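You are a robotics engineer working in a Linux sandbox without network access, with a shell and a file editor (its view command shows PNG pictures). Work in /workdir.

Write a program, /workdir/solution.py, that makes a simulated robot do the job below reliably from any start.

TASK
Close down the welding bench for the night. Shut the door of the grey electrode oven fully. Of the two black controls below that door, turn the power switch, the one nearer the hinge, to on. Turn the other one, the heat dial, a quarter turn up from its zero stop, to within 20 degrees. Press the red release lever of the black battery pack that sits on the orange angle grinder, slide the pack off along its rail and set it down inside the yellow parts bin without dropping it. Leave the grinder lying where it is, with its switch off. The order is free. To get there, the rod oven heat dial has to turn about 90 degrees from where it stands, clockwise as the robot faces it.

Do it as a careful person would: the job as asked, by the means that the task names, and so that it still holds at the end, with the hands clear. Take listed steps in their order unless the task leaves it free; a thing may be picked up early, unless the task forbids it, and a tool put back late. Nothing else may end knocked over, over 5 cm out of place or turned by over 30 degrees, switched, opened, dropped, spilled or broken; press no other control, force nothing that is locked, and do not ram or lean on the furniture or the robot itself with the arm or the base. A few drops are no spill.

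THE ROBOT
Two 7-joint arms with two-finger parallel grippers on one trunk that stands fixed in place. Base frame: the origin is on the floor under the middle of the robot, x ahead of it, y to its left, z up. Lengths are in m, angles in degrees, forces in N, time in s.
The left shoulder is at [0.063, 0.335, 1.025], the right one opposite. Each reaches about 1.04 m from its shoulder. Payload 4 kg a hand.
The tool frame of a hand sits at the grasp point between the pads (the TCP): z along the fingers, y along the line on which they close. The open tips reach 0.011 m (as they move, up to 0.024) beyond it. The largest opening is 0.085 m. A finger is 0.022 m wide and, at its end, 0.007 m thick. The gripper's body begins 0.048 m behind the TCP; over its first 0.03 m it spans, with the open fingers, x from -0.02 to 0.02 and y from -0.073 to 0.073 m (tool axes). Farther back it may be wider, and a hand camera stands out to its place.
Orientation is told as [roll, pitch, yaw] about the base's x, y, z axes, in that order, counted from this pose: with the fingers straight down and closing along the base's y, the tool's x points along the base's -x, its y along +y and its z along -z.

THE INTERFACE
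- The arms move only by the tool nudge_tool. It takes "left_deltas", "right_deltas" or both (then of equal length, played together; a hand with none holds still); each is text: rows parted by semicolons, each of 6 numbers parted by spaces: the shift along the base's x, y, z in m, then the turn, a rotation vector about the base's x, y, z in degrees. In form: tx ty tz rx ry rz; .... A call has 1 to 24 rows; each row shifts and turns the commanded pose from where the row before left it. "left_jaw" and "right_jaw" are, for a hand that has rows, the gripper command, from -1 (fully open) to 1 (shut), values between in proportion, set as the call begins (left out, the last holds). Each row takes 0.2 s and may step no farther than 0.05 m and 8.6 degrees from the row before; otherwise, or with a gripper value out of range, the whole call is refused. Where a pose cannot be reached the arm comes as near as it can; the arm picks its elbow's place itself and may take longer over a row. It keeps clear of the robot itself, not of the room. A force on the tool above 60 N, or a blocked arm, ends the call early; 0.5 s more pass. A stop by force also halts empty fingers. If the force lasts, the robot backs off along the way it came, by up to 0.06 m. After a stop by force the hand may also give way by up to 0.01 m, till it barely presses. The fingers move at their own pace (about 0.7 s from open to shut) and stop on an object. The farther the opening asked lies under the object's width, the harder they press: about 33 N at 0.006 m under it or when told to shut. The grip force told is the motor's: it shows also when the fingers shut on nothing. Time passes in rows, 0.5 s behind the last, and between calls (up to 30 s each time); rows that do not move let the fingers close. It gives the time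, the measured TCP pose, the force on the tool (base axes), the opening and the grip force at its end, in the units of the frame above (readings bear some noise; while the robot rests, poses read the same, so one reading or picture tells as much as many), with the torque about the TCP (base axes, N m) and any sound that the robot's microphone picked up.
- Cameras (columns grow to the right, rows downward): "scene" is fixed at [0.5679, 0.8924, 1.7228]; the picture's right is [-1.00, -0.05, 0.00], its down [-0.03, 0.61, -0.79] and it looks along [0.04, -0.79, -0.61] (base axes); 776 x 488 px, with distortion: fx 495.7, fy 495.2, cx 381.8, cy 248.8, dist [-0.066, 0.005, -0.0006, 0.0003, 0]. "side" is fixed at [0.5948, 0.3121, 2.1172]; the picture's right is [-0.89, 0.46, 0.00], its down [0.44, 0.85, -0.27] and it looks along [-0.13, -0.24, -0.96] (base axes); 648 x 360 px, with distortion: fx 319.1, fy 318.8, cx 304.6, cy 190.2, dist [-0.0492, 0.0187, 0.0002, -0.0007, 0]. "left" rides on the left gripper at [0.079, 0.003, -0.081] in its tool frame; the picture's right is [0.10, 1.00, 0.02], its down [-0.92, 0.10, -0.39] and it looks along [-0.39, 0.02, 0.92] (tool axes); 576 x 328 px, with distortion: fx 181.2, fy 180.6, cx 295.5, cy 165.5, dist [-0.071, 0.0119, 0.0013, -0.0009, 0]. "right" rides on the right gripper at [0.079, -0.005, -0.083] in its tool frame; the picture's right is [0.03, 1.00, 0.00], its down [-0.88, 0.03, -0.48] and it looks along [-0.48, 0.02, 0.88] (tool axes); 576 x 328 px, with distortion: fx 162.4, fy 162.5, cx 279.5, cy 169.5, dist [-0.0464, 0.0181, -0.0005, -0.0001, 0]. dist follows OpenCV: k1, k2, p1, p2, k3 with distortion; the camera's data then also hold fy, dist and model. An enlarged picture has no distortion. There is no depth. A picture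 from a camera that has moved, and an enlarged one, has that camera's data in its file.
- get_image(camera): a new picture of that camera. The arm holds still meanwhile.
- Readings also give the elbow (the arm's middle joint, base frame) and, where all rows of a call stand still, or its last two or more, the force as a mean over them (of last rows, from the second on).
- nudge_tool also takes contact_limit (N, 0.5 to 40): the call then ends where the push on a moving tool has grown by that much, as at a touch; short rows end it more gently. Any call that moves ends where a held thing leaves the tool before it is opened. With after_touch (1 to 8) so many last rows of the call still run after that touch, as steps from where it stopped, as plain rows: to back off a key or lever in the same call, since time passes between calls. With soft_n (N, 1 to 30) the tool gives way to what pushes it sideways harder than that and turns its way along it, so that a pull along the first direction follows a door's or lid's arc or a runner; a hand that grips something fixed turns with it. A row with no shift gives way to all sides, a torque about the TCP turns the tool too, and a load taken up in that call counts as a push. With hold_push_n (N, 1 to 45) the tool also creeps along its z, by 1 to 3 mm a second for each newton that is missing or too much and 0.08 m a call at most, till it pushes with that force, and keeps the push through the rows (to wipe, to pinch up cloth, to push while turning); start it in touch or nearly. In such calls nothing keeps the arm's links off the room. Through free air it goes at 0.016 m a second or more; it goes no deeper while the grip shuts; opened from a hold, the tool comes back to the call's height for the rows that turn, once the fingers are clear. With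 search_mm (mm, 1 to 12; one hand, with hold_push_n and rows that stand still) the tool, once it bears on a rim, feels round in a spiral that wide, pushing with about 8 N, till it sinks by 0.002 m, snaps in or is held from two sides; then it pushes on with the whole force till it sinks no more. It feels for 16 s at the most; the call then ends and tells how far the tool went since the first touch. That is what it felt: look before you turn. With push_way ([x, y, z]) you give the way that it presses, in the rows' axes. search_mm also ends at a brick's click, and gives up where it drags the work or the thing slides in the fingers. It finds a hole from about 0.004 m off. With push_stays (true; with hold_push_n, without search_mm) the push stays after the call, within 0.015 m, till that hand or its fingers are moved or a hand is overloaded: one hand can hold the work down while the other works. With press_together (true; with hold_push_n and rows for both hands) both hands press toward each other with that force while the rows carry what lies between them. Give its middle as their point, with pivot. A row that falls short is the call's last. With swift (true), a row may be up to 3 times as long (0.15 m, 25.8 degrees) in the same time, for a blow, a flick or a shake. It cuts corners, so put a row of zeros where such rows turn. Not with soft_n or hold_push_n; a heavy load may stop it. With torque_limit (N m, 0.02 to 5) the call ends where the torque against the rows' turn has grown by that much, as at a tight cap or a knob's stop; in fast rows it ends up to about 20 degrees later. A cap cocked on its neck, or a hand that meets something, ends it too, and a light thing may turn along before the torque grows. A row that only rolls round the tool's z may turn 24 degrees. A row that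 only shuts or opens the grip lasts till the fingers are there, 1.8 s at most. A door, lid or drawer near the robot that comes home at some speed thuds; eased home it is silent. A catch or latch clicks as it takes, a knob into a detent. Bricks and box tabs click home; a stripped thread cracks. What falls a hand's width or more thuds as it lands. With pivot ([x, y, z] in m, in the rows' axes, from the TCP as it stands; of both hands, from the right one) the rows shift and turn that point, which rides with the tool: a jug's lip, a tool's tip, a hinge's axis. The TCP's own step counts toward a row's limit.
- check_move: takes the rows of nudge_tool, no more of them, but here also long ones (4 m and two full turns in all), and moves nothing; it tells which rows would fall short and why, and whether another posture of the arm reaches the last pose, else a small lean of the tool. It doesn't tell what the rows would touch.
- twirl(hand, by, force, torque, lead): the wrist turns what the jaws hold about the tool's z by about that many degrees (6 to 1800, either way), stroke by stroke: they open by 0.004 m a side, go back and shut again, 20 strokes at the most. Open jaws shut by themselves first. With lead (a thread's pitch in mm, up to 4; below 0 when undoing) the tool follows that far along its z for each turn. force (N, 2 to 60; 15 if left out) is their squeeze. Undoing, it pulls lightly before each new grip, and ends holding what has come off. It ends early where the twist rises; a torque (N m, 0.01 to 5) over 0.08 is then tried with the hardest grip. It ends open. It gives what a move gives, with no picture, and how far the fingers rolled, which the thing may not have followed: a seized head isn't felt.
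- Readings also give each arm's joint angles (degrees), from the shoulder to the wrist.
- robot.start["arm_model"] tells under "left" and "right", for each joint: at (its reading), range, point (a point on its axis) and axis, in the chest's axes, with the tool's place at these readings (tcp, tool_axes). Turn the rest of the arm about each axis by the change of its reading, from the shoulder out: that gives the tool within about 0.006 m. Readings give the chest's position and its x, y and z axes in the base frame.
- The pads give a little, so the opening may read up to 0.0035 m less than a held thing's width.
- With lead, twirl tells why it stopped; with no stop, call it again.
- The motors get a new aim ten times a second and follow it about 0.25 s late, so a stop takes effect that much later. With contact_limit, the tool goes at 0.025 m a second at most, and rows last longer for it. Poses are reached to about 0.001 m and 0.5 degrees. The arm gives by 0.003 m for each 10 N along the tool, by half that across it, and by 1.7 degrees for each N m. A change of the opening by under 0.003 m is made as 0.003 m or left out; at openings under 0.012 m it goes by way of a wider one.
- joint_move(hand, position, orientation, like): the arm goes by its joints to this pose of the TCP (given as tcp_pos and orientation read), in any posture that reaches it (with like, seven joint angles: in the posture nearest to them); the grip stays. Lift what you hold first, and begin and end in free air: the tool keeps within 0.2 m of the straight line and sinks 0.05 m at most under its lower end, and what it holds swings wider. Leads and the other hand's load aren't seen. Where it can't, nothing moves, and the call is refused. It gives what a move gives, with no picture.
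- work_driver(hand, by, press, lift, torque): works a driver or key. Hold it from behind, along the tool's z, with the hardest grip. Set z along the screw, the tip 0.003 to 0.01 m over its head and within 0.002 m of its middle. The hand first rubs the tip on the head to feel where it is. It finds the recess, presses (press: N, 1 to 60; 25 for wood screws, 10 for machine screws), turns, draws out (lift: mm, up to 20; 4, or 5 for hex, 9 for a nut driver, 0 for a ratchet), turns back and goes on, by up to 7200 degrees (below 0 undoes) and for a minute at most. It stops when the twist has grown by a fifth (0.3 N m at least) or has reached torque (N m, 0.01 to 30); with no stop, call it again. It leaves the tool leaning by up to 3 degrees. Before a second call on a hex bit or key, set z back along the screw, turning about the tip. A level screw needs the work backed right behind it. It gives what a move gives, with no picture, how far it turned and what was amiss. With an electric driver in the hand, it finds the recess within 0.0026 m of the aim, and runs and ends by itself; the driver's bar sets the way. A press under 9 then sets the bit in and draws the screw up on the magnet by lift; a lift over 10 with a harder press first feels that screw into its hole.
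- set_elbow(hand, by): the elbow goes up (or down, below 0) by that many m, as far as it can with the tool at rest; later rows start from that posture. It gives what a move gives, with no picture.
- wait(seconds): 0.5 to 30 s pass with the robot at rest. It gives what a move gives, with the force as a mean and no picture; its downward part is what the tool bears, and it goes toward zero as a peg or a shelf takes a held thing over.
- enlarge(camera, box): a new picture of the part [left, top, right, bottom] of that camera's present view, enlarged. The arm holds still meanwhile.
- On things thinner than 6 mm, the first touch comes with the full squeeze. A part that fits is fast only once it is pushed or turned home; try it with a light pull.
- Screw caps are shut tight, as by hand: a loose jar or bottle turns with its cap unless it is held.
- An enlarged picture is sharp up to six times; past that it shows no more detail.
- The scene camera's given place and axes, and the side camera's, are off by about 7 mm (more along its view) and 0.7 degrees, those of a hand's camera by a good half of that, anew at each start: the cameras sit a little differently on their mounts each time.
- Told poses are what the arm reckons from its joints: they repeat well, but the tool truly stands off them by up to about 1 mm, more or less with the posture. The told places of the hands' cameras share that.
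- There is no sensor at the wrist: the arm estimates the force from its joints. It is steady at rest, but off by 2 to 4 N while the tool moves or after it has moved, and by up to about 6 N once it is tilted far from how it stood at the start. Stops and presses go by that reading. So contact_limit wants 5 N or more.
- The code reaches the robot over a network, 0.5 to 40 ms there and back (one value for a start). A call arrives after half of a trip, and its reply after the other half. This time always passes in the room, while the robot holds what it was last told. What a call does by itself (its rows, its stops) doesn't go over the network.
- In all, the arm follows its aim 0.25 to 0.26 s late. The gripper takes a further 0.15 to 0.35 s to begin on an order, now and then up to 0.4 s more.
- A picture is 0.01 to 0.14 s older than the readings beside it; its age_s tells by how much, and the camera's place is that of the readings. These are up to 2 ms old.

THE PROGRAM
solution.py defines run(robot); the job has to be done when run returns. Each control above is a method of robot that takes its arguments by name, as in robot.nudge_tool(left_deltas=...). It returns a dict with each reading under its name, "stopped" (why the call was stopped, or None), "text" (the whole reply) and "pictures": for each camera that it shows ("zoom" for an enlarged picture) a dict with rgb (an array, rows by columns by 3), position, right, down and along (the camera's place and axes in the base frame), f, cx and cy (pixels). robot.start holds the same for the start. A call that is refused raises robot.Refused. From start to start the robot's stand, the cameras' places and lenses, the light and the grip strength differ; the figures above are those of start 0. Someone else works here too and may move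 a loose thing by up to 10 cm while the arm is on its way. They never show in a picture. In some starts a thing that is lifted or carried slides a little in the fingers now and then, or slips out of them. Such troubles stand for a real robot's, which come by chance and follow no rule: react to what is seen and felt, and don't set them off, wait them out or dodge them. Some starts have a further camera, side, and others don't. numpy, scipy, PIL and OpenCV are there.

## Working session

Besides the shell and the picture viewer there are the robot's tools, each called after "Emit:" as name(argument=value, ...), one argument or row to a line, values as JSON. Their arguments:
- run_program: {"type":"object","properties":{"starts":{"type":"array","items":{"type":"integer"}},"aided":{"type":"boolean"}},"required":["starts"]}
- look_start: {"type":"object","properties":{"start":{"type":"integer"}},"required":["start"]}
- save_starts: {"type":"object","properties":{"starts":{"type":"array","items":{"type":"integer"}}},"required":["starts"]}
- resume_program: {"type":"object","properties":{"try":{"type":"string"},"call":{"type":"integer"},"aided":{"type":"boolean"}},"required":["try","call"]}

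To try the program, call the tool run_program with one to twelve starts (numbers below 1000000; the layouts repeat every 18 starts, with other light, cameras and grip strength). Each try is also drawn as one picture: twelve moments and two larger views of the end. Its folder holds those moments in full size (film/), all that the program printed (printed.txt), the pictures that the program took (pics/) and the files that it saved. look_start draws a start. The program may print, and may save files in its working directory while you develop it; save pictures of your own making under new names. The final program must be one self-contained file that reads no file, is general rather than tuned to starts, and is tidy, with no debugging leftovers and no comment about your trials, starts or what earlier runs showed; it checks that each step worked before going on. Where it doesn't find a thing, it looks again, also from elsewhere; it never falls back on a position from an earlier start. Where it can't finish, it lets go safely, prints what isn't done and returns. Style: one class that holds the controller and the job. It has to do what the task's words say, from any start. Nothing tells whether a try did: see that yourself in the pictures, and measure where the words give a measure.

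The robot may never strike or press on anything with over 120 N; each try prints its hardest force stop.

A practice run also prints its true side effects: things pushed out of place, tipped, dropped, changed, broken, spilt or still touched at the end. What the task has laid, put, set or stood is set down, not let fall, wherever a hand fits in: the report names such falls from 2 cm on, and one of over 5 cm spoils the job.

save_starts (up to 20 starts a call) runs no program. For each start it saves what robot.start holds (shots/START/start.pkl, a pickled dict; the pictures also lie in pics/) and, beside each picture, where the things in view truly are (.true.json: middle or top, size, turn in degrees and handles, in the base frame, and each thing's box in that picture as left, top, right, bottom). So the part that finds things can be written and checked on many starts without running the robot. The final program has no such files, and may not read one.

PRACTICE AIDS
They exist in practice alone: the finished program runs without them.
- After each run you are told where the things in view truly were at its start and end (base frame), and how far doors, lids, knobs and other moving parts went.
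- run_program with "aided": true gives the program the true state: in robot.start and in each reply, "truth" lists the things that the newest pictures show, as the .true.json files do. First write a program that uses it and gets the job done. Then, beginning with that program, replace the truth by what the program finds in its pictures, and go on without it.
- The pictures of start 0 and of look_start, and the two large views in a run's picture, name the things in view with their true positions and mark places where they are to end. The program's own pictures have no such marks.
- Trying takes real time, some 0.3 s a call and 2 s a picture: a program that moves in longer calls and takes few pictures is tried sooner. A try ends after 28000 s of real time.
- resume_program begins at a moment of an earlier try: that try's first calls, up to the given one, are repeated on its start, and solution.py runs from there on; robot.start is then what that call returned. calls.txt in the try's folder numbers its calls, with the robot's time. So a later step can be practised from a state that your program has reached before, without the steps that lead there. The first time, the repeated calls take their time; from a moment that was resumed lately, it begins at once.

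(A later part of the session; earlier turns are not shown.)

```bash
cd /workdir && cut -c1-260 runs/014_start0/log.txt | grep -v truth; ls runs/014_start0/pics | grep png | tr '\n' ' '
```

```text
1 joint r 1.6 [0.2699, -0.1963, 1.291] F [0.6, 0.9, 0.5] T [-0.16, 0.11, -0.04] g 0.0851 q [31, -12, -1, 72, 0, 108, 147] dq1 
2 joint r 9.7 [0.2762, -0.4533, 1.2909] F [-1.1, -0.7, -0.6] T [0.15, -0.15, -0.16] g 0.0851 q [-28, -12, 1, 72, 1, 108, -1] dq2 
3 joint l 11.1 [0.271, 0.1985, 1.2916] F [0.8, 0.1, -0.4] T [-0.09, 0.18, -0.03] g 0.0851 q [32, -12, 0, 72, 0, 108, 150] dq0 
4 joint l 19.2 [0.2933, 0.2439, 1.2909] F [0.0, -0.4, 1.3] T [0.03, 0.01, -0.04] g 0.0851 q [19, -12, -1, 72, 0, 108, 1] dq1 
5 joint l 22.9 [0.3002, 0.16, 1.2898] F [0.1, 1.1, 1.0] T [-0.21, 0.28, -0.06] g 0.0851 q [30, -39, -1, 110, -5, 51, 5] dq1 
7   detect label left [  0.5035  -0.0553   1.1607 -38.       1.    ]
8 joint l 27.2 [0.4242, 0.0484, 1.1894] F [-0.3, 0.9, 0.3] T [-0.26, 0.08, -0.01] g 0.0851 q [29, -14, 1, 121, -46, 21, 73] dq1 
10   detect label left [  0.5015  -0.0531   1.1609 -38.       1.    ]
11 joint l 31.8 [0.3767, -0.0044, 1.1637] F [0.6, 0.6, 0.1] T [-0.26, 0.15, 0.07] g 0.0851 q [68, -3, -10, 127, -91, -53, 62] dq10 
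13   detect label left [  0.5029  -0.052    1.1609 -38.       1.    ]
13 # adjust label [  0.5004  -0.0512   1.1602 -38.0577   0.9947] mount [ 0.0001  0.0012 -0.0005 -0.2301 -0.0946  0.1256] mis [0.4] cpu 0.0
14 nudge l 33.4 [0.3769, -0.0044, 1.1637] F [0.6, 0.5, 0.2] T [-0.27, 0.14, 0.07] g 0.0 q [68, -3, -10, 127, -91, -53, 62]  
15 joint l 34.8 [0.3858, -0.0673, 1.1706] F [-0.4, 1.1, -0.4] T [-0.33, 0.0, -0.03] g 0.0 q [77, 5, -2, 112, -102, -55, 73] dq2 
16 nudge l 35.7 [0.418, -0.092, 1.1703] F [0.2, 0.5, -1.3] T [-0.38, -0.06, 0.06] g 0.0 q [74, 9, -1, 107, -102, -51, 76]  
17 nudge l 41.0 [0.4972, -0.1398, 1.1696] F [-0.9, 2.0, -0.6] T [-0.46, 0.01, -0.27] g 0.0 q [68, 19, 1, 93, -104, -47, 82]  
18 nudge l 46.5 [0.5798, -0.1522, 1.1702] F [-0.4, 2.1, -1.0] T [-0.36, -0.08, -0.17] g 0.0 q [60, 26, 3, 84, -108, -39, 91]  !['heard: click', "stopped in row 24 (left hand): the force on the tool changed by as much as was asked; the commanded pose now lies o
19 nudge l 47.4 [0.5298, -0.1535, 1.1701] F [0.1, 1.3, -0.7] T [-0.33, 0.06, -0.05] g 0.0 q [65, 23, 2, 88, -106, -44, 85]  
20 joint l 50.3 [0.4878, -0.0127, 1.1893] F [-0.2, 1.1, 0.3] T [-0.2, 0.02, 0.13] g 0.0 q [50, 0, -1, 109, -120, -26, 129] dq2 
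22   detect label left [ 0.6029 -0.0827  1.1593  4.      1.    ]
23 joint l 54.3 [0.4698, -0.0791, 1.1623] F [0.2, 0.5, -0.9] T [-0.09, -0.14, 0.04] g 0.0 q [73, 21, -1, 98, -101, -67, 67] dq1 
25   detect label left [ 0.6031 -0.0829  1.1597  4.      1.    ]
25 # adjust label [ 0.603  -0.0825  1.1595  3.8375  0.9984] mount [-0.0001  0.0011 -0.0006 -0.2595 -0.0989  0.1431] mis [0.4 0.6] cpu 0.0
26 joint l 58.7 [0.3256, -0.0974, 1.1326] F [0.2, 0.5, 0.1] T [-0.35, 0.07, 0.0] g 0.0 q [56, -5, -2, 125, -36, 0, 31] dq6 
27 joint l 62.4 [0.4848, -0.0306, 1.0398] F [0.8, 1.1, -1.2] T [-0.32, -0.02, -0.05] g 0.0 q [66, 24, 1, 125, -68, -56, 29] dq1 
28 joint l 64.7 [0.5025, 0.0033, 0.9608] F [0.2, 1.7, -1.3] T [-0.35, -0.02, -0.09] g 0.0 q [69, 43, 2, 121, -76, -71, 60] dq1 
30   detect plates left [ 0.6347 -0.0182  0.9613  3.5     1.    ]
31 joint l 67.7 [0.502, -0.0238, 0.95] F [0.3, 0.2, -1.7] T [-0.24, -0.25, 0.01] g 0.0 q [69, 45, 0, 116, -78, -71, 19] dq1 
33   detect plates left [ 0.6347 -0.0202  0.9598  4.      1.    ]
34 joint l 70.6 [0.5066, -0.0569, 0.9566] F [0.8, 0.1, -1.0] T [-0.1, -0.05, 0.25] g 0.0 q [70, 46, 0, 110, -81, -72, -21] dq0 
36   detect plates left [ 0.6348 -0.0222  0.9614  4.      1.    ]
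36 # adjust plates [ 0.6304 -0.0206  0.9642  3.7321  0.9881] mount [ 0.0001 -0.0001 -0.0038 -0.2733 -0.0867  0.1959] mis [0.4 0.6 0.9] cpu 0.1
37 nudge l 72.7 [0.4964, 0.0143, 0.94] F [0.4, 0.4, -0.2] T [-0.18, 0.12, 0.14] g 0.0 q [70, 44, 4, 123, -75, -68, 13]  
39 # pointer power switch -45.0
40 nudge l 74.8 [0.558, 0.0144, 0.963] F [-0.4, 1.7, -1.1] T [-0.32, -0.21, -0.08] g 0.034 q [55, 42, 2, 128, -48, -71, -40]  
41 nudge l 77.2 [0.5923, 0.0164, 0.9638] F [-1.5, 0.4, -0.6] T [-0.35, -0.09, 0.08] g 0.034 q [52, 43, 3, 124, -44, -68, -38]  
42 nudge l 78.3 [0.5912, 0.0161, 0.9636] F [-2.6, 3.2, -2.1] T [-0.5, -0.31, 0.11] g 0.0119 q [52, 43, 3, 124, -44, -68, -38]  
43 nudge l 83.5 [0.5912, 0.0169, 0.9633] F [-2.5, 3.3, -1.7] T [-0.68, -0.11, 0.26] g 0.0119 q [70, 49, 18, 104, -87, -61, 73]  !['heard: click']
44 nudge l 84.6 [0.5924, 0.016, 0.9645] F [0.8, 1.1, -0.7] T [-0.2, 0.06, 0.08] g 0.0297 q [70, 49, 18, 104, -86, -61, 74]  
45 nudge l 86.1 [0.5319, 0.0114, 0.9644] F [0.0, 0.7, -1.4] T [-0.05, -0.07, 0.13] g 0.0297 q [76, 48, 16, 109, -91, -66, 72]  
46 nudge l 88.0 [0.497, 0.0134, 0.9393] F [1.2, 1.0, -0.8] T [-0.2, 0.15, -0.13] g 0.0297 q [76, 44, 12, 123, -77, -62, 12]  
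48 # pointer power switch 45.2
49 nudge l 89.2 [0.5021, -0.065, 0.9397] F [0.6, 1.3, -2.1] T [-0.24, -0.07, -0.07] g 0.0297 q [78, 48, 11, 108, -86, -62, 25]  
51 # pointer heat dial -59.9
52 nudge l 91.8 [0.5636, -0.0642, 0.9649] F [0.5, 1.8, -0.4] T [-0.21, 0.06, -0.09] g 0.0337 q [65, 47, 8, 117, -52, -67, -52]  
53 nudge l 94.1 [0.5975, -0.0619, 0.9634] F [0.1, 0.8, -1.8] T [-0.44, -0.28, 0.05] g 0.0337 q [62, 48, 10, 114, -49, -64, -52]  
54 nudge l 95.2 [0.5967, -0.0625, 0.9641] F [-2.2, 0.4, 0.4] T [-0.4, -0.28, 0.18] g 0.0119 q [62, 48, 10, 114, -49, -64, -52]  
55 nudge l 100.3 [0.5965, -0.0635, 0.9643] F [-3.2, -1.0, 1.6] T [-0.1, 0.07, 0.16] g 0.0119 q [73, 52, 19, 92, -95, -57, 71]  !['heard: click']
56 nudge l 102.0 [0.5965, -0.0635, 0.9642] F [0.1, 0.7, -1.9] T [0.0, -0.09, 0.11] g 0.0297 q [73, 52, 19, 92, -95, -57, 71]  
57 nudge l 103.4 [0.5373, -0.0664, 0.9635] F [1.4, 1.3, -1.9] T [-0.22, -0.04, 0.12] g 0.0297 q [79, 50, 17, 97, -97, -62, 68]  
58 nudge l 104.9 [0.5022, -0.0654, 0.9406] F [0.7, 1.3, -0.7] T [-0.26, 0.08, -0.12] g 0.0297 q [82, 48, 17, 109, -87, -58, 25]  
60 # pointer heat dial 31.3
61 nudge l 106.3 [0.4822, -0.0301, 1.0426] F [0.9, 0.4, -1.2] T [-0.23, -0.1, 0.03] g 0.0297 q [80, 24, 18, 126, -67, -50, 26]  
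62 joint l 109.4 [0.3255, -0.0975, 1.1325] F [0.3, 1.2, -0.5] T [-0.56, 0.16, -0.05] g 0.0297 q [58, -5, 0, 125, -38, 0, 33] dq8 
63 joint l 115.6 [0.2746, 0.2047, 1.291] F [0.4, -0.3, 0.0] T [0.03, -0.02, -0.04] g 0.0297 q [31, -12, 0, 72, 0, 108, 0] dq1 
64 joint l 119.2 [0.4799, 0.2997, 1.1998] F [0.3, -0.1, 0.1] T [-0.1, 0.01, -0.09] g 0.0297 q [9, -12, 1, 102, 7, 51, -10] dq1 
66   detect bars left [0.6764 0.3122 1.0019 4.     1.    ]
67 joint l 121.8 [0.5683, 0.2963, 1.0615] F [1.4, 1.2, -0.7] T [-0.14, 0.12, 0.03] g 0.0297 q [7, 6, -5, 112, 31, 28, -45] dq5 
69   detect bars left [0.6772 0.3128 0.9999 3.5    1.    ]
70 joint l 128.2 [0.6082, 0.365, 1.0901] F [1.0, 0.2, 1.1] T [0.03, 0.28, -0.07] g 0.0297 q [-13, 17, -3, 83, -13, 59, 65] dq3 
72   detect bars left [0.6767 0.3133 1.003  3.5    1.    ]
73 joint l 130.5 [0.6353, 0.4086, 1.0727] F [0.5, -0.2, 0.2] T [-0.06, 0.01, -0.09] g 0.0297 q [-26, 35, 0, 62, -36, 84, 95] dq1 
75   detect bars left [0.6783 0.3124 0.9965 3.5    1.    ]
75 # adjust bars [0.6781 0.3131 0.9988 3.6918 1.0159] mount [ 0.0001 -0.0007 -0.0029 -0.3114 -0.0898  0.1957] mis [0.6 0.6 0.9 1.4] cpu 0.1
76 joint l 135.7 [0.7192, 0.3253, 1.1416] F [0.8, 1.2, -0.4] T [-0.11, 0.11, -0.17] g 0.0297 q [0, 21, 2, 76, -8, 43, 11] dq1 
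000_left.png 000_right.png 000_scene.png 000_side.png 008_left.png 009_zoom.png 012_left.png 013_zoom.png 015_left.png 016_zoom.png 027_left.png 028_zoom.png 031_left.png 032_zoom.png 037_left.png 038_zoom.png 041_left.png 042_zoom.png 044_left.png 045_zoom.png 047_left.png 048_zoom.png 058_left.png 059_zoom.png 062_left.png 063_zoom.png 073_left.png 074_zoom.png 081_left.png 082_zoom.png 085_left.png 086_zoom.png 088_left.png 089_zoom.png 092_left.png 093_zoom.png 096_left.png 
```

View /workdir/runs/014_start0/film.png

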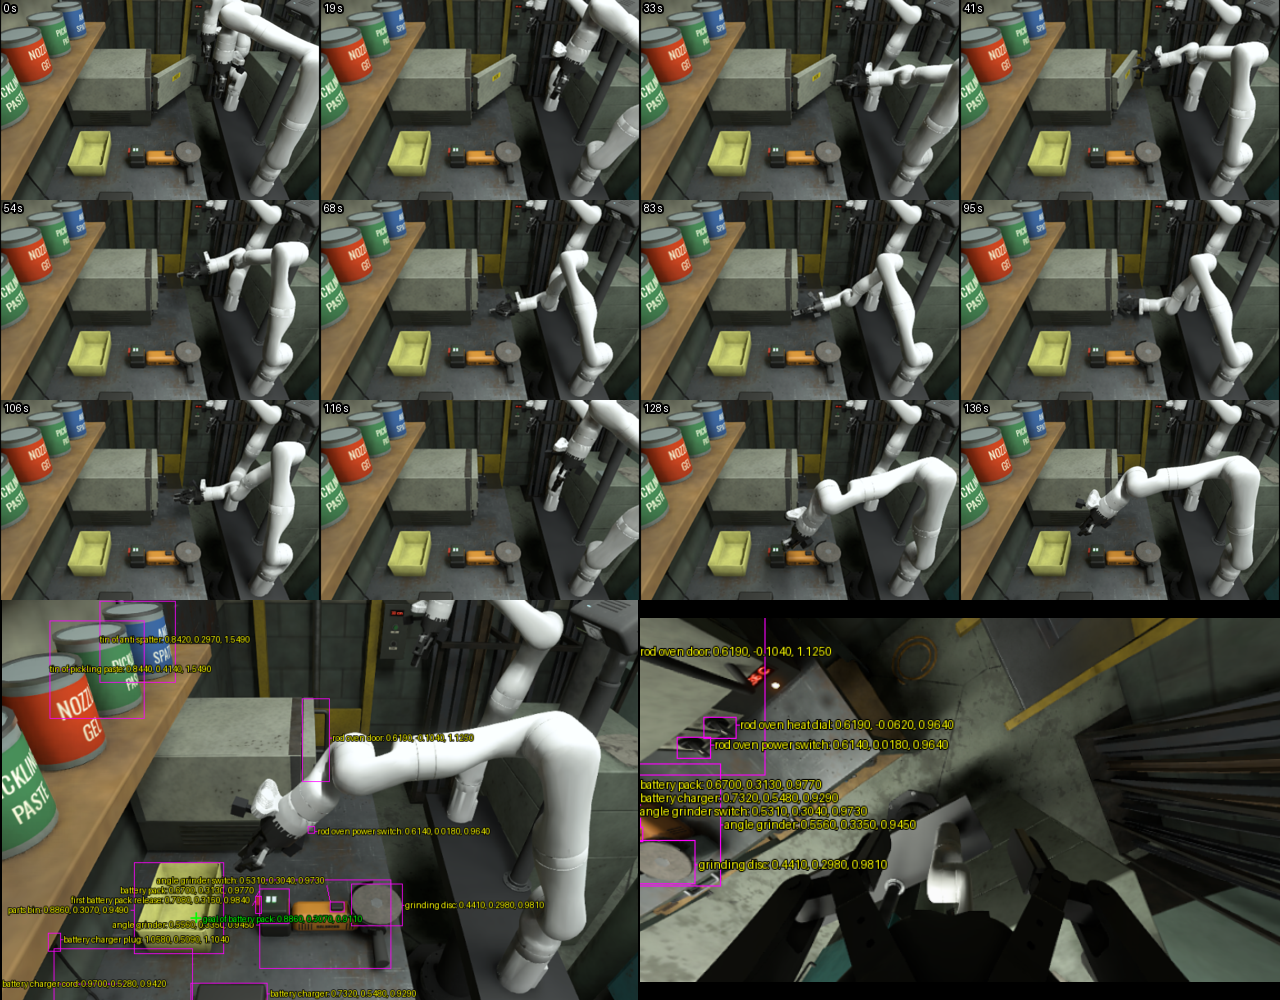

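View /workdir/runs/014_start0/pics/096_left.png

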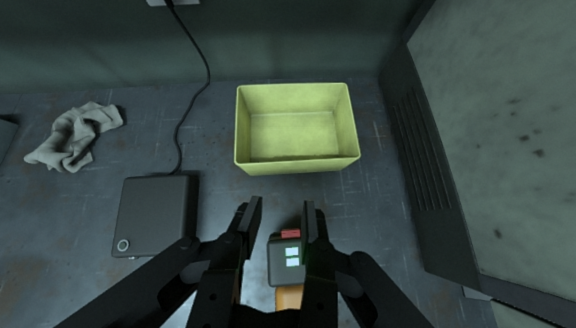

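Emit:
run_program(
  starts=[1,2,13,4,6],
  aided=true,
)

```text
start 1: the program ran to its end; ended at 140 s after 86 calls; force stops 0; side effects: none; picture: runs/015_start1/film.png
truly, at the start (base frame, m): rod oven door middle [0.448, -0.175, 1.122], turned to 35.0 degrees (shut 0.0, open 110.0); rod oven power switch middle [0.552, -0.074, 0.962], turned to -0.0 degrees (shut 0.0, open 90.0); rod oven heat dial middle [0.553, -0.154, 0.962], turned to -0.0 degrees (shut 0.0, open 120.0); angle grinder middle [0.512, 0.245, 0.942], turned -179.0 degrees; battery pack middle [0.625, 0.217, 0.974], turned -179.0 degrees; parts bin middle [0.84, 0.199, 0.946], turned -179.0 degrees; grinding disc middle [0.395, 0.214, 0.978], turned to 0.0 degrees (shut 0.0, open 360.0); angle grinder switch middle [0.485, 0.215, 0.97], slid to 0.0 (shut 0.0, open 0.012); first battery pack release middle [0.662, 0.217, 0.982], turned to -0.0 degrees (shut 0.0, open 14.0)
truly, at the end (base frame, m): rod oven door middle [0.55, -0.196, 1.122], turned to -0.0 degrees (shut 0.0, open 110.0); rod oven power switch middle [0.552, -0.074, 0.962], turned to 90.0 degrees (shut 0.0, open 90.0); rod oven heat dial middle [0.553, -0.154, 0.962], turned to 91.0 degrees (shut 0.0, open 120.0); angle grinder middle [0.512, 0.245, 0.942], turned -179.0 degrees; battery pack middle [0.625, 0.217, 0.974], turned -179.0 degrees; parts bin middle [0.84, 0.199, 0.946], turned -179.0 degrees; first battery pack release middle [0.662, 0.217, 0.982], turned to -0.0 degrees (shut 0.0, open 14.0); angle grinder switch middle [0.485, 0.215, 0.97], slid to 0.0 (shut 0.0, open 0.012); battery charger middle [0.699, 0.448, 0.926], turned -89.0 degrees; grinding disc middle [0.395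, 0.214, 0.978], turned to 0.0 degrees (shut 0.0, open 360.0); battery charger plug middle [1.023, 0.391, 1.101], turned -89.0 degrees; battery charger cord middle [0.936, 0.415, 0.94]; tin of anti spatter middle [0.795, 0.192, 1.546], turned -94.0 degrees; tin of pickling paste middle [0.804, 0.309, 1.546], turned -88.0 degrees
truly, parts that move: rod oven door turns from 0 (shut) to 110 (open) degrees: 35 at the start, -0 to 35 on the way, -0 at the end; rod oven power switch turns from 0 (shut) to 90 (open) degrees: -0 at the start, -0 to 90 on the way, 90 at the end; rod oven heat dial turns from 0 (shut) to 120 (open) degrees: -0 at the start, -0 to 91 on the way, 91 at the end; grinding disc turns from 0 (shut) to 360 (open) degrees: 0 at the start, 0 to 0 on the way, 0 at the end; angle grinder switch slides from 0 (shut) to 12 (open) mm: 0 at the start, 0 to 0 on the way, 0 at the end; first battery pack release turns from 0 (shut) to 14 (open) degrees: -0 at the start, -0 to -0 on the way, -0 at the end; welding bench fourth drawer slides from 0 (shut) to 340 (open) mm: 0 at the start, 0 to 0 on the way, 0 at the end; welding bench third drawer slides from 0 (shut) to 340 (open) mm: 0 at the start, 0 to 0 on the way, 0 at the end

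start 2: the program ran to its end; ended at 143 s after 95 calls; force stops 0; side effects: none; picture: runs/015_start2/film.png
truly, at the start (base frame, m): rod oven door middle [0.511, -0.187, 1.114], turned to 35.0 degrees (shut 0.0, open 110.0); rod oven power switch middle [0.604, -0.075, 0.953], turned to -0.0 degrees (shut 0.0, open 90.0); rod oven heat dial middle [0.614, -0.155, 0.953], turned to -0.0 degrees (shut 0.0, open 120.0); angle grinder middle [0.532, 0.238, 0.933], turned -173.0 degrees; battery pack middle [0.647, 0.221, 0.965], turned -173.0 degrees; parts bin middle [0.863, 0.226, 0.937], turned -173.0 degrees; grinding disc middle [0.418, 0.195, 0.969], turned to 0.0 degrees (shut 0.0, open 360.0); angle grinder switch middle [0.508, 0.205, 0.961], slid to 0.0 (shut 0.0, open 0.012); first battery pack release middle [0.685, 0.225, 0.973], turned to -0.0 degrees (shut 0.0, open 14.0)
truly, at the end (base frame, m): rod oven door middle [0.615, -0.198, 1.114], turned to -0.0 degrees (shut 0.0, open 110.0); rod oven power switch middle [0.605, -0.076, 0.953], turned to 90.0 degrees (shut 0.0, open 90.0); rod oven heat dial middle [0.614, -0.155, 0.953], turned to 90.9 degrees (shut 0.0, open 120.0); angle grinder middle [0.532, 0.238, 0.933], turned -173.0 degrees; battery pack middle [0.647, 0.221, 0.965], turned -173.0 degrees; parts bin middle [0.863, 0.226, 0.937], turned -173.0 degrees; first battery pack release middle [0.685, 0.225, 0.973], turned to -0.0 degrees (shut 0.0, open 14.0); angle grinder switch middle [0.508, 0.205, 0.961], slid to 0.0 (shut 0.0, open 0.012); battery charger middle [0.698, 0.458, 0.917], turned -83.0 degrees; grinding disc middle [0.418, 0.195, 0.969], turned to 0.0 degrees (shut 0.0, open 360.0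); battery charger plug middle [1.025, 0.435, 1.092], turned -83.0 degrees; battery charger cord middle [0.936, 0.45, 0.931]
truly, parts that move: rod oven door turns from 0 (shut) to 110 (open) degrees: 35 at the start, -0 to 35 on the way, -0 at the end; rod oven power switch turns from 0 (shut) to 90 (open) degrees: -0 at the start, -0 to 90 on the way, 90 at the end; rod oven heat dial turns from 0 (shut) to 120 (open) degrees: -0 at the start, -0 to 90.9 on the way, 90.9 at the end; grinding disc turns from 0 (shut) to 360 (open) degrees: 0 at the start, 0 to 0 on the way, 0 at the end; angle grinder switch slides from 0 (shut) to 12 (open) mm: 0 at the start, 0 to 0 on the way, 0 at the end; first battery pack release turns from 0 (shut) to 14 (open) degrees: -0 at the start, -0 to -0 on the way, -0 at the end; welding bench fourth drawer slides from 0 (shut) to 340 (open) mm: 0 at the start, 0 to 0 on the way, 0 at the end; welding bench third drawer slides from 0 (shut) to 340 (open) mm: 0 at the start, 0 to 0 on the way, 0 at the end

start 13: the program crashed; ended at 58 s after 26 calls; force stops 0; side effects: none; picture: runs/015_start13/film.png
truly, at the start (base frame, m): rod oven door middle [0.472, -0.145, 1.129], turned to 39.4 degrees (shut 0.0, open 110.0); rod oven power switch middle [0.598, -0.064, 0.968], turned to -0.0 degrees (shut 0.0, open 90.0); rod oven heat dial middle [0.59, -0.143, 0.968], turned to -0.0 degrees (shut 0.0, open 120.0); angle grinder middle [0.594, 0.257, 0.949], turned 174.0 degrees; battery pack middle [0.703, 0.217, 0.981], turned 174.0 degrees; parts bin middle [0.914, 0.175, 0.953], turned 174.0 degrees; grinding disc middle [0.474, 0.24, 0.985], turned to 0.0 degrees (shut 0.0, open 360.0); angle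 grinder switch middle [0.563, 0.231, 0.976], slid to 0.0 (shut 0.0, open 0.012)
truly, at the end (base frame, m): rod oven door middle [0.582, -0.185, 1.129], turned to -0.0 degrees (shut 0.0, open 110.0); rod oven power switch middle [0.598, -0.064, 0.968], turned to -0.0 degrees (shut 0.0, open 90.0); rod oven heat dial middle [0.59, -0.143, 0.968], turned to -0.0 degrees (shut 0.0, open 120.0); angle grinder middle [0.594, 0.257, 0.949], turned 174.0 degrees; battery pack middle [0.703, 0.217, 0.981], turned 174.0 degrees; parts bin middle [0.914, 0.175, 0.953], turned 174.0 degrees; welding bench fourth drawer middle [0.548, -0.023, 0.79], slid to 0.0 (shut 0.0, open 0.34); grinding disc middle [0.474, 0.24, 0.985], turned to 0.0 degrees (shut 0.0, open 360.0); angle grinder switch middle [0.563, 0.231, 0.976], slid to 0.0 (shut 0.0, open 0.012)
truly, parts that move: rod oven door turns from 0 (shut) to 110 (open) degrees: 39.4 at the start, -0 to 39.4 on the way, -0 at the end; rod oven power switch turns from 0 (shut) to 90 (open) degrees: -0 at the start, -0 to -0 on the way, -0 at the end; rod oven heat dial turns from 0 (shut) to 120 (open) degrees: -0 at the start, -0 to -0 on the way, -0 at the end; grinding disc turns from 0 (shut) to 360 (open) degrees: 0 at the start, 0 to 0 on the way, 0 at the end; angle grinder switch slides from 0 (shut) to 12 (open) mm: 0 at the start, 0 to 0 on the way, 0 at the end; welding bench fourth drawer slides from 0 (shut) to 340 (open) mm: 0 at the start, 0 to 0 on the way, 0 at the end
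Traceback (most recent call last):
  File "solution.py", line 638, in run
    try: d.work()
         ~~~~~~^^
  File "solution.py", line 588, in work
    self.shut_door()
    ~~~~~~~~~~~~~~^^
  File "solution.py", line 472, in shut_door
    self.label = self.measure_label(self.label)
                 ~~~~~~~~~~~~~~~~~~^^^^^^^^^^^^
  File "solution.py", line 481, in measure_label
    return self.measure("label", label, [self.aim(heading - 15, 30, 20), self.aim(heading + 10, 20)], .21)
           ~~~~~~~~~~~~^^^^^^^^^^^^^^^^^^^^^^^^^^^^^^^^^^^^^^^^^^^^^^^^^^^^^^^^^^^^^^^^^^^^^^^^^^^^^^^^^^^
  File "solution.py", line 448, in measure
    self.take_posture("left", joints, vantage)
    ~~~~~~~~~~~~~~~~~^^^^^^^^^^^^^^^^^^^^^^^^^
  File "solution.py", line 196, in take_posture
    raise RuntimeError(f"the {hand} arm was stopped on its way")
RuntimeError: the left arm was stopped on its way

start 4: the program crashed; ended at 108 s after 64 calls; force stops 0; side effects: none; picture: runs/015_start4/film.png
truly, at the start (base frame, m): rod oven door middle [0.491, -0.151, 1.126], turned to 35.0 degrees (shut 0.0, open 110.0); rod oven power switch middle [0.604, -0.059, 0.966], turned to -0.0 degrees (shut 0.0, open 90.0); rod oven heat dial middle [0.597, -0.139, 0.966], turned to -0.0 degrees (shut 0.0, open 120.0); angle grinder middle [0.592, 0.262, 0.946], turned 176.0 degrees; battery pack middle [0.701, 0.224, 0.978], turned 176.0 degrees; parts bin middle [0.914, 0.187, 0.95], turned 176.0 degrees; grinding disc middle [0.472, 0.242, 0.982], turned to 0.0 degrees (shut 0.0, open 360.0); angle grinder switch middle [0.562, 0.235, 0.974], slid to 0.0 (shut 0.0, open 0.012)
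truly, at the end (base frame, m): rod oven door middle [0.591, -0.181, 1.126], turned to -0.0 degrees (shut 0.0, open 110.0); rod oven power switch middle [0.604, -0.059, 0.966], turned to 0.0 degrees (shut 0.0, open 90.0); rod oven heat dial middle [0.597, -0.139, 0.966], turned to -0.0 degrees (shut 0.0, open 120.0); angle grinder middle [0.592, 0.262, 0.946], turned 176.0 degrees; battery pack middle [0.701, 0.224, 0.978], turned 176.0 degrees; parts bin middle [0.914, 0.187, 0.95], turned 176.0 degrees; welding bench fourth drawer middle [0.553, -0.019, 0.787], slid to 0.0 (shut 0.0, open 0.34); grinding disc middle [0.472, 0.242, 0.982], turned to 0.0 degrees (shut 0.0, open 360.0); angle grinder switch middle [0.562, 0.235, 0.974], slid to 0.0 (shut 0.0, open 0.012); first battery pack release middle [0.739, 0.221, 0.986], turned to -0.0 degrees (shut 0.0, open 14.0)
truly, parts that move: rod oven door turns from 0 (shut) to 110 (open) degrees: 35 at the start, -0 to 35 on the way, -0 at the end; rod oven power switch turns from 0 (shut) to 90 (open) degrees: -0 at the start, -0 to -0 on the way, 0 at the end; rod oven heat dial turns from 0 (shut) to 120 (open) degrees: -0 at the start, -0 to -0 on the way, -0 at the end; grinding disc turns from 0 (shut) to 360 (open) degrees: 0 at the start, 0 to 0 on the way, 0 at the end; angle grinder switch slides from 0 (shut) to 12 (open) mm: 0 at the start, 0 to 0 on the way, 0 at the end; welding bench fourth drawer slides from 0 (shut) to 340 (open) mm: 0 at the start, 0 to 0 on the way, 0 at the end; first battery pack release turns from 0 (shut) to 14 (open) degrees: -0 at the start, -0 to -0 on the way, -0 at the end
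Traceback (most recent call last):
  File "solution.py", line 638, in run
    try: d.work()
         ~~~~~~^^
  File "solution.py", line 589, in work
    self.switch_on()
    ~~~~~~~~~~~~~~^^
  File "solution.py", line 580, in switch_on
    self.set_knob("power switch", lambda angle: self.POWER_ON, 5)
    ~~~~~~~~~~~~~^^^^^^^^^^^^^^^^^^^^^^^^^^^^^^^^^^^^^^^^^^^^^^^^
  File "solution.py", line 577, in set_knob
    raise RuntimeError(f"the {name} stands {abs(target - angle):.0f} degrees off")
RuntimeError: the power switch stands 90 degrees off

start 6: the program ran to its end; ended at 135 s after 79 calls; force stops 0; side effects: none; picture: runs/015_start6/film.png
truly, at the start (base frame, m): rod oven door middle [0.475, -0.084, 1.118], turned to 35.0 degrees (shut 0.0, open 110.0); rod oven power switch middle [0.589, 0.006, 0.958], turned to -0.0 degrees (shut 0.0, open 90.0); rod oven heat dial middle [0.582, -0.073, 0.957], turned to -0.0 degrees (shut 0.0, open 120.0); angle grinder middle [0.581, 0.327, 0.938], turned 175.0 degrees; battery pack middle [0.691, 0.288, 0.97], turned 175.0 degrees; parts bin middle [0.903, 0.248, 0.942], turned 175.0 degrees; grinding disc middle [0.462, 0.309, 0.974], turned to 0.0 degrees (shut 0.0, open 360.0); angle grinder switch middle [0.551, 0.301, 0.966], slid to 0.0 (shut 0.0, open 0.012)
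truly, at the end (base frame, m): rod oven door middle [0.574, -0.116, 1.118], turned to -0.0 degrees (shut 0.0, open 110.0); rod oven power switch middle [0.589, 0.006, 0.958], turned to 90.0 degrees (shut 0.0, open 90.0); rod oven heat dial middle [0.582, -0.074, 0.958], turned to 90.8 degrees (shut 0.0, open 120.0); angle grinder middle [0.581, 0.327, 0.938], turned 175.0 degrees; battery pack middle [0.691, 0.288, 0.97], turned 175.0 degrees; parts bin middle [0.903, 0.248, 0.942], turned 175.0 degrees; first battery pack release middle [0.728, 0.284, 0.978], turned to -0.0 degrees (shut 0.0, open 14.0); angle grinder switch middle [0.551, 0.301, 0.966], slid to 0.0 (shut 0.0, open 0.012); grinding disc middle [0.462, 0.309, 0.974], turned to 0.0 degrees (shut 0.0, open 360.0); battery charger middle [0.789, 0.51, 0.922], turned -95.0 degrees; battery charger cord middle [1.02, 0.454, 0.935]; tin of anti spatter middle [0.857, 0.246, 1.542], turned -100.0 degrees; tin of pickling paste middle [0.878, 0.361, 1.542], turned -94.0 degrees
truly, parts that move: rod oven door turns from 0 (shut) to 110 (open) degrees: 35 at the start, -0 to 35 on the way, -0 at the end; rod oven power switch turns from 0 (shut) to 90 (open) degrees: -0 at the start, -0 to 90 on the way, 90 at the end; rod oven heat dial turns from 0 (shut) to 120 (open) degrees: -0 at the start, -0 to 90.8 on the way, 90.8 at the end; grinding disc turns from 0 (shut) to 360 (open) degrees: 0 at the start, 0 to 0 on the way, 0 at the end; angle grinder switch slides from 0 (shut) to 12 (open) mm: 0 at the start, 0 to 0 on the way, 0 at the end; welding bench fourth drawer slides from 0 (shut) to 340 (open) mm: 0 at the start, 0 to 0 on the way, 0 at the end; first battery pack release turns from 0 (shut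) to 14 (open) degrees: -0 at the start, -0 to -0 on the way, -0 at the end; welding bench third drawer slides from 0 (shut) to 340 (open) mm: 0 at the start, 0 to 0 on the way, 0 at the end
```

```bash
cd /workdir && cut -c1-330 runs/015_start13/log.txt | grep -v truth | tail -14; echo; grep -v truth runs/015_start4/log.txt | cut -c1-330 | sed -n '28,60p'; for s in 1 2 6; do echo == $s; grep '[!#]' runs/015_start$s/log.txt | cut -c1-300; done
```

```text
12 nudge l 27.9 [0.3501, -0.0679, 1.1693] F [-0.9, -2.1, 1.9] T [0.17, 0.39, 0.46] g 0.0853 q [-31, -42, -75, 117, 6, 13, -50]  
14   detect label left [  0.473   -0.1177   1.1712 -45.5      1.    ]
14 # adjust label [  0.4754  -0.1168   1.171  -44.957    1.0031] mount [-0.002  -0.0012  0.0002 -0.1246  0.0941 -0.1549] mis [0.3] cpu 0.0
15 nudge l 30.1 [0.3501, -0.0678, 1.1695] F [-0.7, -2.3, 1.7] T [0.17, 0.37, 0.47] g 0.0 q [-31, -41, -75, 117, 6, 13, -50]  
16 !REFUSED joint_move it found no way there; nothing moved
17 nudge l 31.1 [0.3608, -0.1178, 1.1817] F [-0.1, -3.0, 0.5] T [0.03, 0.18, 0.34] g 0.0 q [-38, -33, -84, 106, 7, 20, -45]  
18 nudge l 32.0 [0.3885, -0.1473, 1.1804] F [-0.8, -3.2, 1.8] T [0.24, 0.26, 0.44] g 0.0 q [-48, -33, -93, 102, 6, 19, -43]  
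19 nudge l 39.2 [0.4624, -0.2069, 1.1807] F [-0.4, -2.1, 1.3] T [0.06, 0.27, 0.36] g 0.0 q [-78, -33, -127, 80, 36, 35, -73]  
20 nudge l 44.1 [0.5354, -0.228, 1.1817] F [-1.6, -2.0, 1.7] T [0.06, 0.26, 0.34] g 0.0 q [-91, -38, -133, 71, 29, 33, -64]  !['heard: click', "stopped in row 22 (left hand): the force on the tool changed by as much as was asked; the commanded pose now lies on the row's line, as far along as the tool got"]
21 nudge l 45.2 [0.4863, -0.2225, 1.1806] F [-0.7, -4.0, 0.2] T [0.22, 0.23, 0.6] g 0.0 q [-82, -36, -128, 76, 30, 34, -68]  
22 joint l 51.4 [0.4556, -0.0875, 1.1963] F [-0.6, -3.3, 0.1] T [0.14, 0.02, 0.45] g 0.0 q [-58, -37, -76, 100, -52, 32, 38] dq2 
24   detect label left [ 0.5672 -0.1613  1.1706 -5.5     1.    ]
25 !REFUSED joint_move it found no way there; nothing moved
26 nudge l 58.1 [0.4385, -0.1477, 1.1732] F [-0.1, -2.4, 1.8] T [0.06, 0.3, 0.38] g 0.0 q [-74, -32, -131, 87, 53, 48, -91]  !["left hand out of reach, approached as far as the arm can: row 6 (row 6: the arm would meet the robot's body; short by 0.012 m and 6.0 degrees)"]

32 joint l 71.4 [0.4872, -0.0894, 0.9543] F [0.7, -0.2, 0.6] T [0.3, 0.33, -0.03] g 0.0 q [72, 45, 0, 113, -74, -69, 22] dq0 
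34   detect plates left [ 0.6194 -0.0998  0.9598 -4.5     1.    ]
35 joint l 74.4 [0.4873, -0.1182, 0.962] F [0.6, 1.5, -0.8] T [0.25, 0.17, -0.17] g 0.0 q [73, 47, 0, 108, -76, -69, -19] dq0 
37   detect plates left [ 0.6197 -0.1021  0.9597 -4.5     1.    ]
37 # adjust plates [ 0.6174 -0.1008  0.963  -4.5094  0.9991] mount [-0.0008 -0.001  -0.0038  0.2358  0.0805 -0.1453] mis [1.2 0.8 0.7] cpu 0.1
38 nudge l 76.5 [0.4896, -0.0519, 0.9424] F [0.6, 1.1, -1.5] T [0.26, -0.17, -0.2] g 0.0 q [73, 44, 5, 120, -71, -65, 15]  
40 # pointer power switch -44.9
41 nudge l 78.8 [0.5497, -0.0558, 0.9624] F [1.5, -0.8, 0.4] T [0.3, 0.35, 0.0] g 0.0339 q [57, 43, 0, 123, -43, -68, -37]  
42 nudge l 81.1 [0.5847, -0.0586, 0.9638] F [-1.8, 1.0, -1.1] T [0.06, -0.15, -0.22] g 0.0339 q [54, 44, 2, 119, -40, -65, -37]  
43 nudge l 82.2 [0.5846, -0.0585, 0.9639] F [-2.3, 1.6, -1.2] T [0.12, -0.17, -0.14] g 0.0339 q [54, 44, 2, 119, -40, -65, -37]  
44 nudge l 83.5 [0.5846, -0.0585, 0.9639] F [-2.0, 1.0, -1.2] T [0.04, -0.16, -0.21] g 0.0339 q [54, 44, 2, 119, -40, -65, -37]  
45 nudge l 84.5 [0.5533, -0.0561, 0.9635] F [1.5, -0.5, -0.3] T [0.18, 0.14, -0.02] g 0.0277 q [56, 44, 0, 123, -43, -68, -37]  !['stopped in row 3 (left hand): the held thing left the tool; the commanded pose is now the measured one']
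46 nudge l 86.4 [0.4895, -0.052, 0.9429] F [-1.2, 0.9, -0.9] T [0.34, -0.03, -0.1] g 0.0305 q [74, 44, 7, 120, -71, -64, 14]  
48 # pointer power switch -44.9
49 nudge l 88.7 [0.5495, -0.0552, 0.9628] F [1.1, -0.4, -0.6] T [0.27, 0.09, -0.11] g 0.0344 q [58, 43, 2, 123, -43, -68, -38]  
50 nudge l 91.2 [0.5845, -0.0578, 0.9635] F [0.1, -0.1, 1.6] T [0.25, 0.15, -0.28] g 0.0347 q [55, 45, 3, 119, -40, -65, -37]  
51 nudge l 92.3 [0.5843, -0.0582, 0.9637] F [0.4, 0.3, 2.8] T [0.17, 0.05, -0.33] g 0.0336 q [55, 45, 3, 119, -39, -66, -38]  
52 nudge l 94.4 [0.5814, -0.0561, 0.9606] F [-0.5, 0.1, 0.2] T [0.2, 0.06, -0.07] g 0.03 q [55, 45, 3, 120, -40, -65, -38]  !['stopped in row 1 (left hand): the held thing left the tool; the commanded pose is now the measured one']
53 nudge l 95.7 [0.5217, -0.0517, 0.9617] F [-0.6, 0.9, -0.5] T [0.17, 0.0, -0.24] g 0.03 q [61, 43, 1, 127, -46, -72, -39]  
54 nudge l 97.6 [0.4895, -0.0531, 0.9427] F [0.0, 1.4, -0.6] T [0.26, 0.1, -0.28] g 0.03 q [75, 44, 7, 119, -71, -63, 15]  
56 # pointer power switch -44.9
57 nudge l 99.9 [0.5498, -0.0546, 0.9625] F [0.2, 0.2, 0.9] T [0.23, 0.27, -0.14] g 0.0339 q [58, 44, 2, 124, -43, -68, -39]  
58 nudge l 102.2 [0.5853, -0.0588, 0.9636] F [0.5, -0.1, 0.9] T [0.25, 0.17, -0.1] g 0.0339 q [55, 44, 4, 119, -40, -64, -37]  
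59 nudge l 103.4 [0.5853, -0.0587, 0.9636] F [-0.4, 0.3, 0.9] T [0.14, -0.12, -0.35] g 0.0339 q [55, 44, 4, 119, -40, -64, -37]  
60 nudge l 104.6 [0.5853, -0.0587, 0.9636] F [0.4, -1.0, 1.0] T [0.21, 0.36, 0.13] g 0.0339 q [55, 44, 4, 119, -40, -64, -37]  
61 nudge l 105.7 [0.5482, -0.0558, 0.9636] F [-1.8, 1.5, 1.6] T [0.31, 0.3, -0.24] g 0.0277 q [59, 43, 2, 124, -44, -68, -38]  !['stopped in row 3 (left hand): the held thing left the tool; the commanded pose is now the measured one']
62 nudge l 107.6 [0.4895, -0.0519, 0.9425] F [-0.4, 1.7, 1.2] T [0.28, 0.19, -0.32] g 0.0305 q [76, 44, 9, 120, -71, -62, 14]  
64 # pointer power switch -44.9
== 1
11 !REFUSED joint_move it found no way there; nothing moved
14 # adjust label [  0.448   -0.1484   1.1574 -33.9871   1.0001] mount [-0.0016 -0.0007 -0.0002  0.0226 -0.2567  0.1354] mis [0.3] cpu 0.0
19 nudge l 43.3 [0.5085, -0.2437, 1.1671] F [-1.3, 0.4, 0.6] T [-0.11, -0.02, -0.16] g 0.0 q [71, 33, 1, 72, 69, 52, -89]  !['heard: click', "stopped in row 18 (left hand): the force on the tool changed by as much as was asked; the commanded pose now lies on the row's line, as far along as the tool 
26 # adjust label [ 0.5345 -0.1746  1.1576  0.9648  1.0007] mount [-0.0017 -0.0008 -0.0002  0.0305 -0.2805  0.1836] mis [0.2 0.6] cpu 0.0
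31   detect plates left !NONE
38   detect plates left !NONE
39 # adjust plates [ 0.5659 -0.1141  0.9613  0.7913  0.9904] mount [-0.0019 -0.001  -0.0022  0.1135 -0.2487  0.2741] mis [0.2 0.6 0.5] cpu 0.0
42 # pointer power switch -44.9
46 nudge l 83.3 [0.5294, -0.0736, 0.9606] F [-2.6, 5.9, 1.5] T [-0.59, 0.07, -0.22] g 0.0121 q [75, 52, 9, 96, -94, -71, 80]  !['heard: click']
51 # pointer power switch 44.8
54 # pointer heat dial -60.0
58 nudge l 101.1 [0.5303, -0.1547, 0.9617] F [-1.4, -0.4, 1.1] T [-0.33, 0.39, -0.48] g 0.0121 q [77, 55, 10, 82, -99, -68, 77]  !['heard: click']
63 # pointer heat dial 30.8
69   detect bars left !NONE
70   detect bars left !NONE
71   detect bars left !NONE
76   detect bars left !NONE
77   detect bars left !NONE
84 # adjust bars [0.6307 0.2163 0.9971 0.6636 1.015 ] mount [-0.0019 -0.0016 -0.0016  0.1059 -0.2378  0.2837] mis [0.4 0.6 0.5 1.4] cpu 0.2
== 2
11 !REFUSED joint_move it found no way there; nothing moved
14 # adjust label [  0.5101  -0.1581   1.1483 -28.1663   0.9949] mount [ 0.0001  0.0013 -0.0004  0.0341  0.036  -0.0106] mis [0.3] cpu 0.0
19 nudge l 42.7 [0.5784, -0.2461, 1.1583] F [-1.8, -0.4, -1.0] T [-0.24, -0.29, 0.13] g 0.0 q [64, 38, 0, 64, 68, 49, -85]  !['heard: click', "stopped in row 18 (left hand): the force on the tool changed by as much as was asked; the commanded pose now lies on the row's line, as far along as the tool
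26 # adjust label [ 0.5987 -0.1751  1.1482  6.7387  0.9989] mount [ 0.0003  0.0014 -0.0004  0.0968  0.0392 -0.0045] mis [0.3 0.4] cpu 0.0
37 # adjust plates [ 0.6244 -0.1132  0.9521  6.5639  0.9986] mount [ 0.0015  0.0008 -0.0036  0.2522  0.0435  0.1301] mis [0.6 0.4 0.7] cpu 0.1
40 # pointer power switch -44.9
44 nudge l 82.2 [0.582, -0.0781, 0.9524] F [-5.7, -1.0, 1.0] T [-0.49, 0.12, 0.39] g 0.012 q [69, 57, 7, 83, -96, -73, 88]  !['heard: click']
49 # pointer power switch 45.0
52 # pointer heat dial -60.0
56 nudge l 99.2 [0.5911, -0.1574, 0.9524] F [-6.2, -1.0, -0.8] T [-0.14, -0.51, 0.62] g 0.012 q [70, 62, 6, 68, -100, -72, 85]  !['heard: click']
61 # pointer heat dial 30.8
67   detect bars left !NONE
68   detect bars left !NONE
69   detect bars left !NONE
71   detect bars scene !NONE
72   detect bars scene !NONE
73   detect bars scene !NONE
75   detect bars side !NONE
76   detect bars side !NONE
77   detect bars side !NONE
79   detect bars right !NONE
80   detect bars right !NONE
81   detect bars right !NONE
93 # adjust bars [0.6522 0.2223 0.9892 6.5766 1.0163] mount [ 0.0016  0.0008 -0.0028  0.2178  0.0428  0.1252] mis [0.7 0.6 0.6 1.2] cpu 0.2
== 6
13 # adjust label [  0.4793  -0.0572   1.1527 -40.5186   1.0047] mount [-0.001  -0.0016  0.0002  0.0201 -0.0595 -0.0349] mis [0.2] cpu 0.0
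18 nudge l 45.9 [0.5276, -0.1612, 1.1635] F [-0.3, -0.9, -1.9] T [0.19, 0.02, 0.35] g 0.0 q [-83, -33, -123, 87, -148, -23, 112]  !['heard: click', "stopped in row 17 (left hand): the force on the tool changed by as much as was asked; the commanded pose now lies on the row's line, as far along as th
23 !REFUSED joint_move it found no way there; nothing moved
26 # adjust label [ 0.5636 -0.0917  1.1523 -5.6063  1.0088] mount [-0.001  -0.0023  0.0005  0.025  -0.0531 -0.075 ] mis [0.2 0.4] cpu 0.0
37 # adjust plates [ 0.5997 -0.0354  0.9574 -5.5411  0.994 ] mount [-0.0001 -0.0032 -0.0024  0.0782 -0.0675 -0.1265] mis [0.3 0.3 0.5] cpu 0.1
40 # pointer power switch -45.1
44 nudge l 82.2 [0.5664, 0.0075, 0.9577] F [1.9, -2.7, -2.7] T [-0.19, 0.09, 0.66] g 0.012 q [79, 49, 28, 114, -76, -53, 60]  !['heard: click']
49 # pointer power switch 45.0
52 # pointer heat dial -59.9
56 nudge l 99.5 [0.5589, -0.0716, 0.9575] F [1.7, -3.9, -2.7] T [0.23, 0.42, 0.71] g 0.012 q [86, 52, 33, 104, -86, -45, 57]  !['heard: click']
61 # pointer heat dial 30.8
67   detect bars left !NONE
77 # adjust bars [ 0.6977  0.287   0.9928 -5.4511  1.0173] mount [-0.0001 -0.0039 -0.0014  0.053  -0.0935 -0.1441] mis [0.6 0.2 0.5 1. ] cpu 0.1
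```

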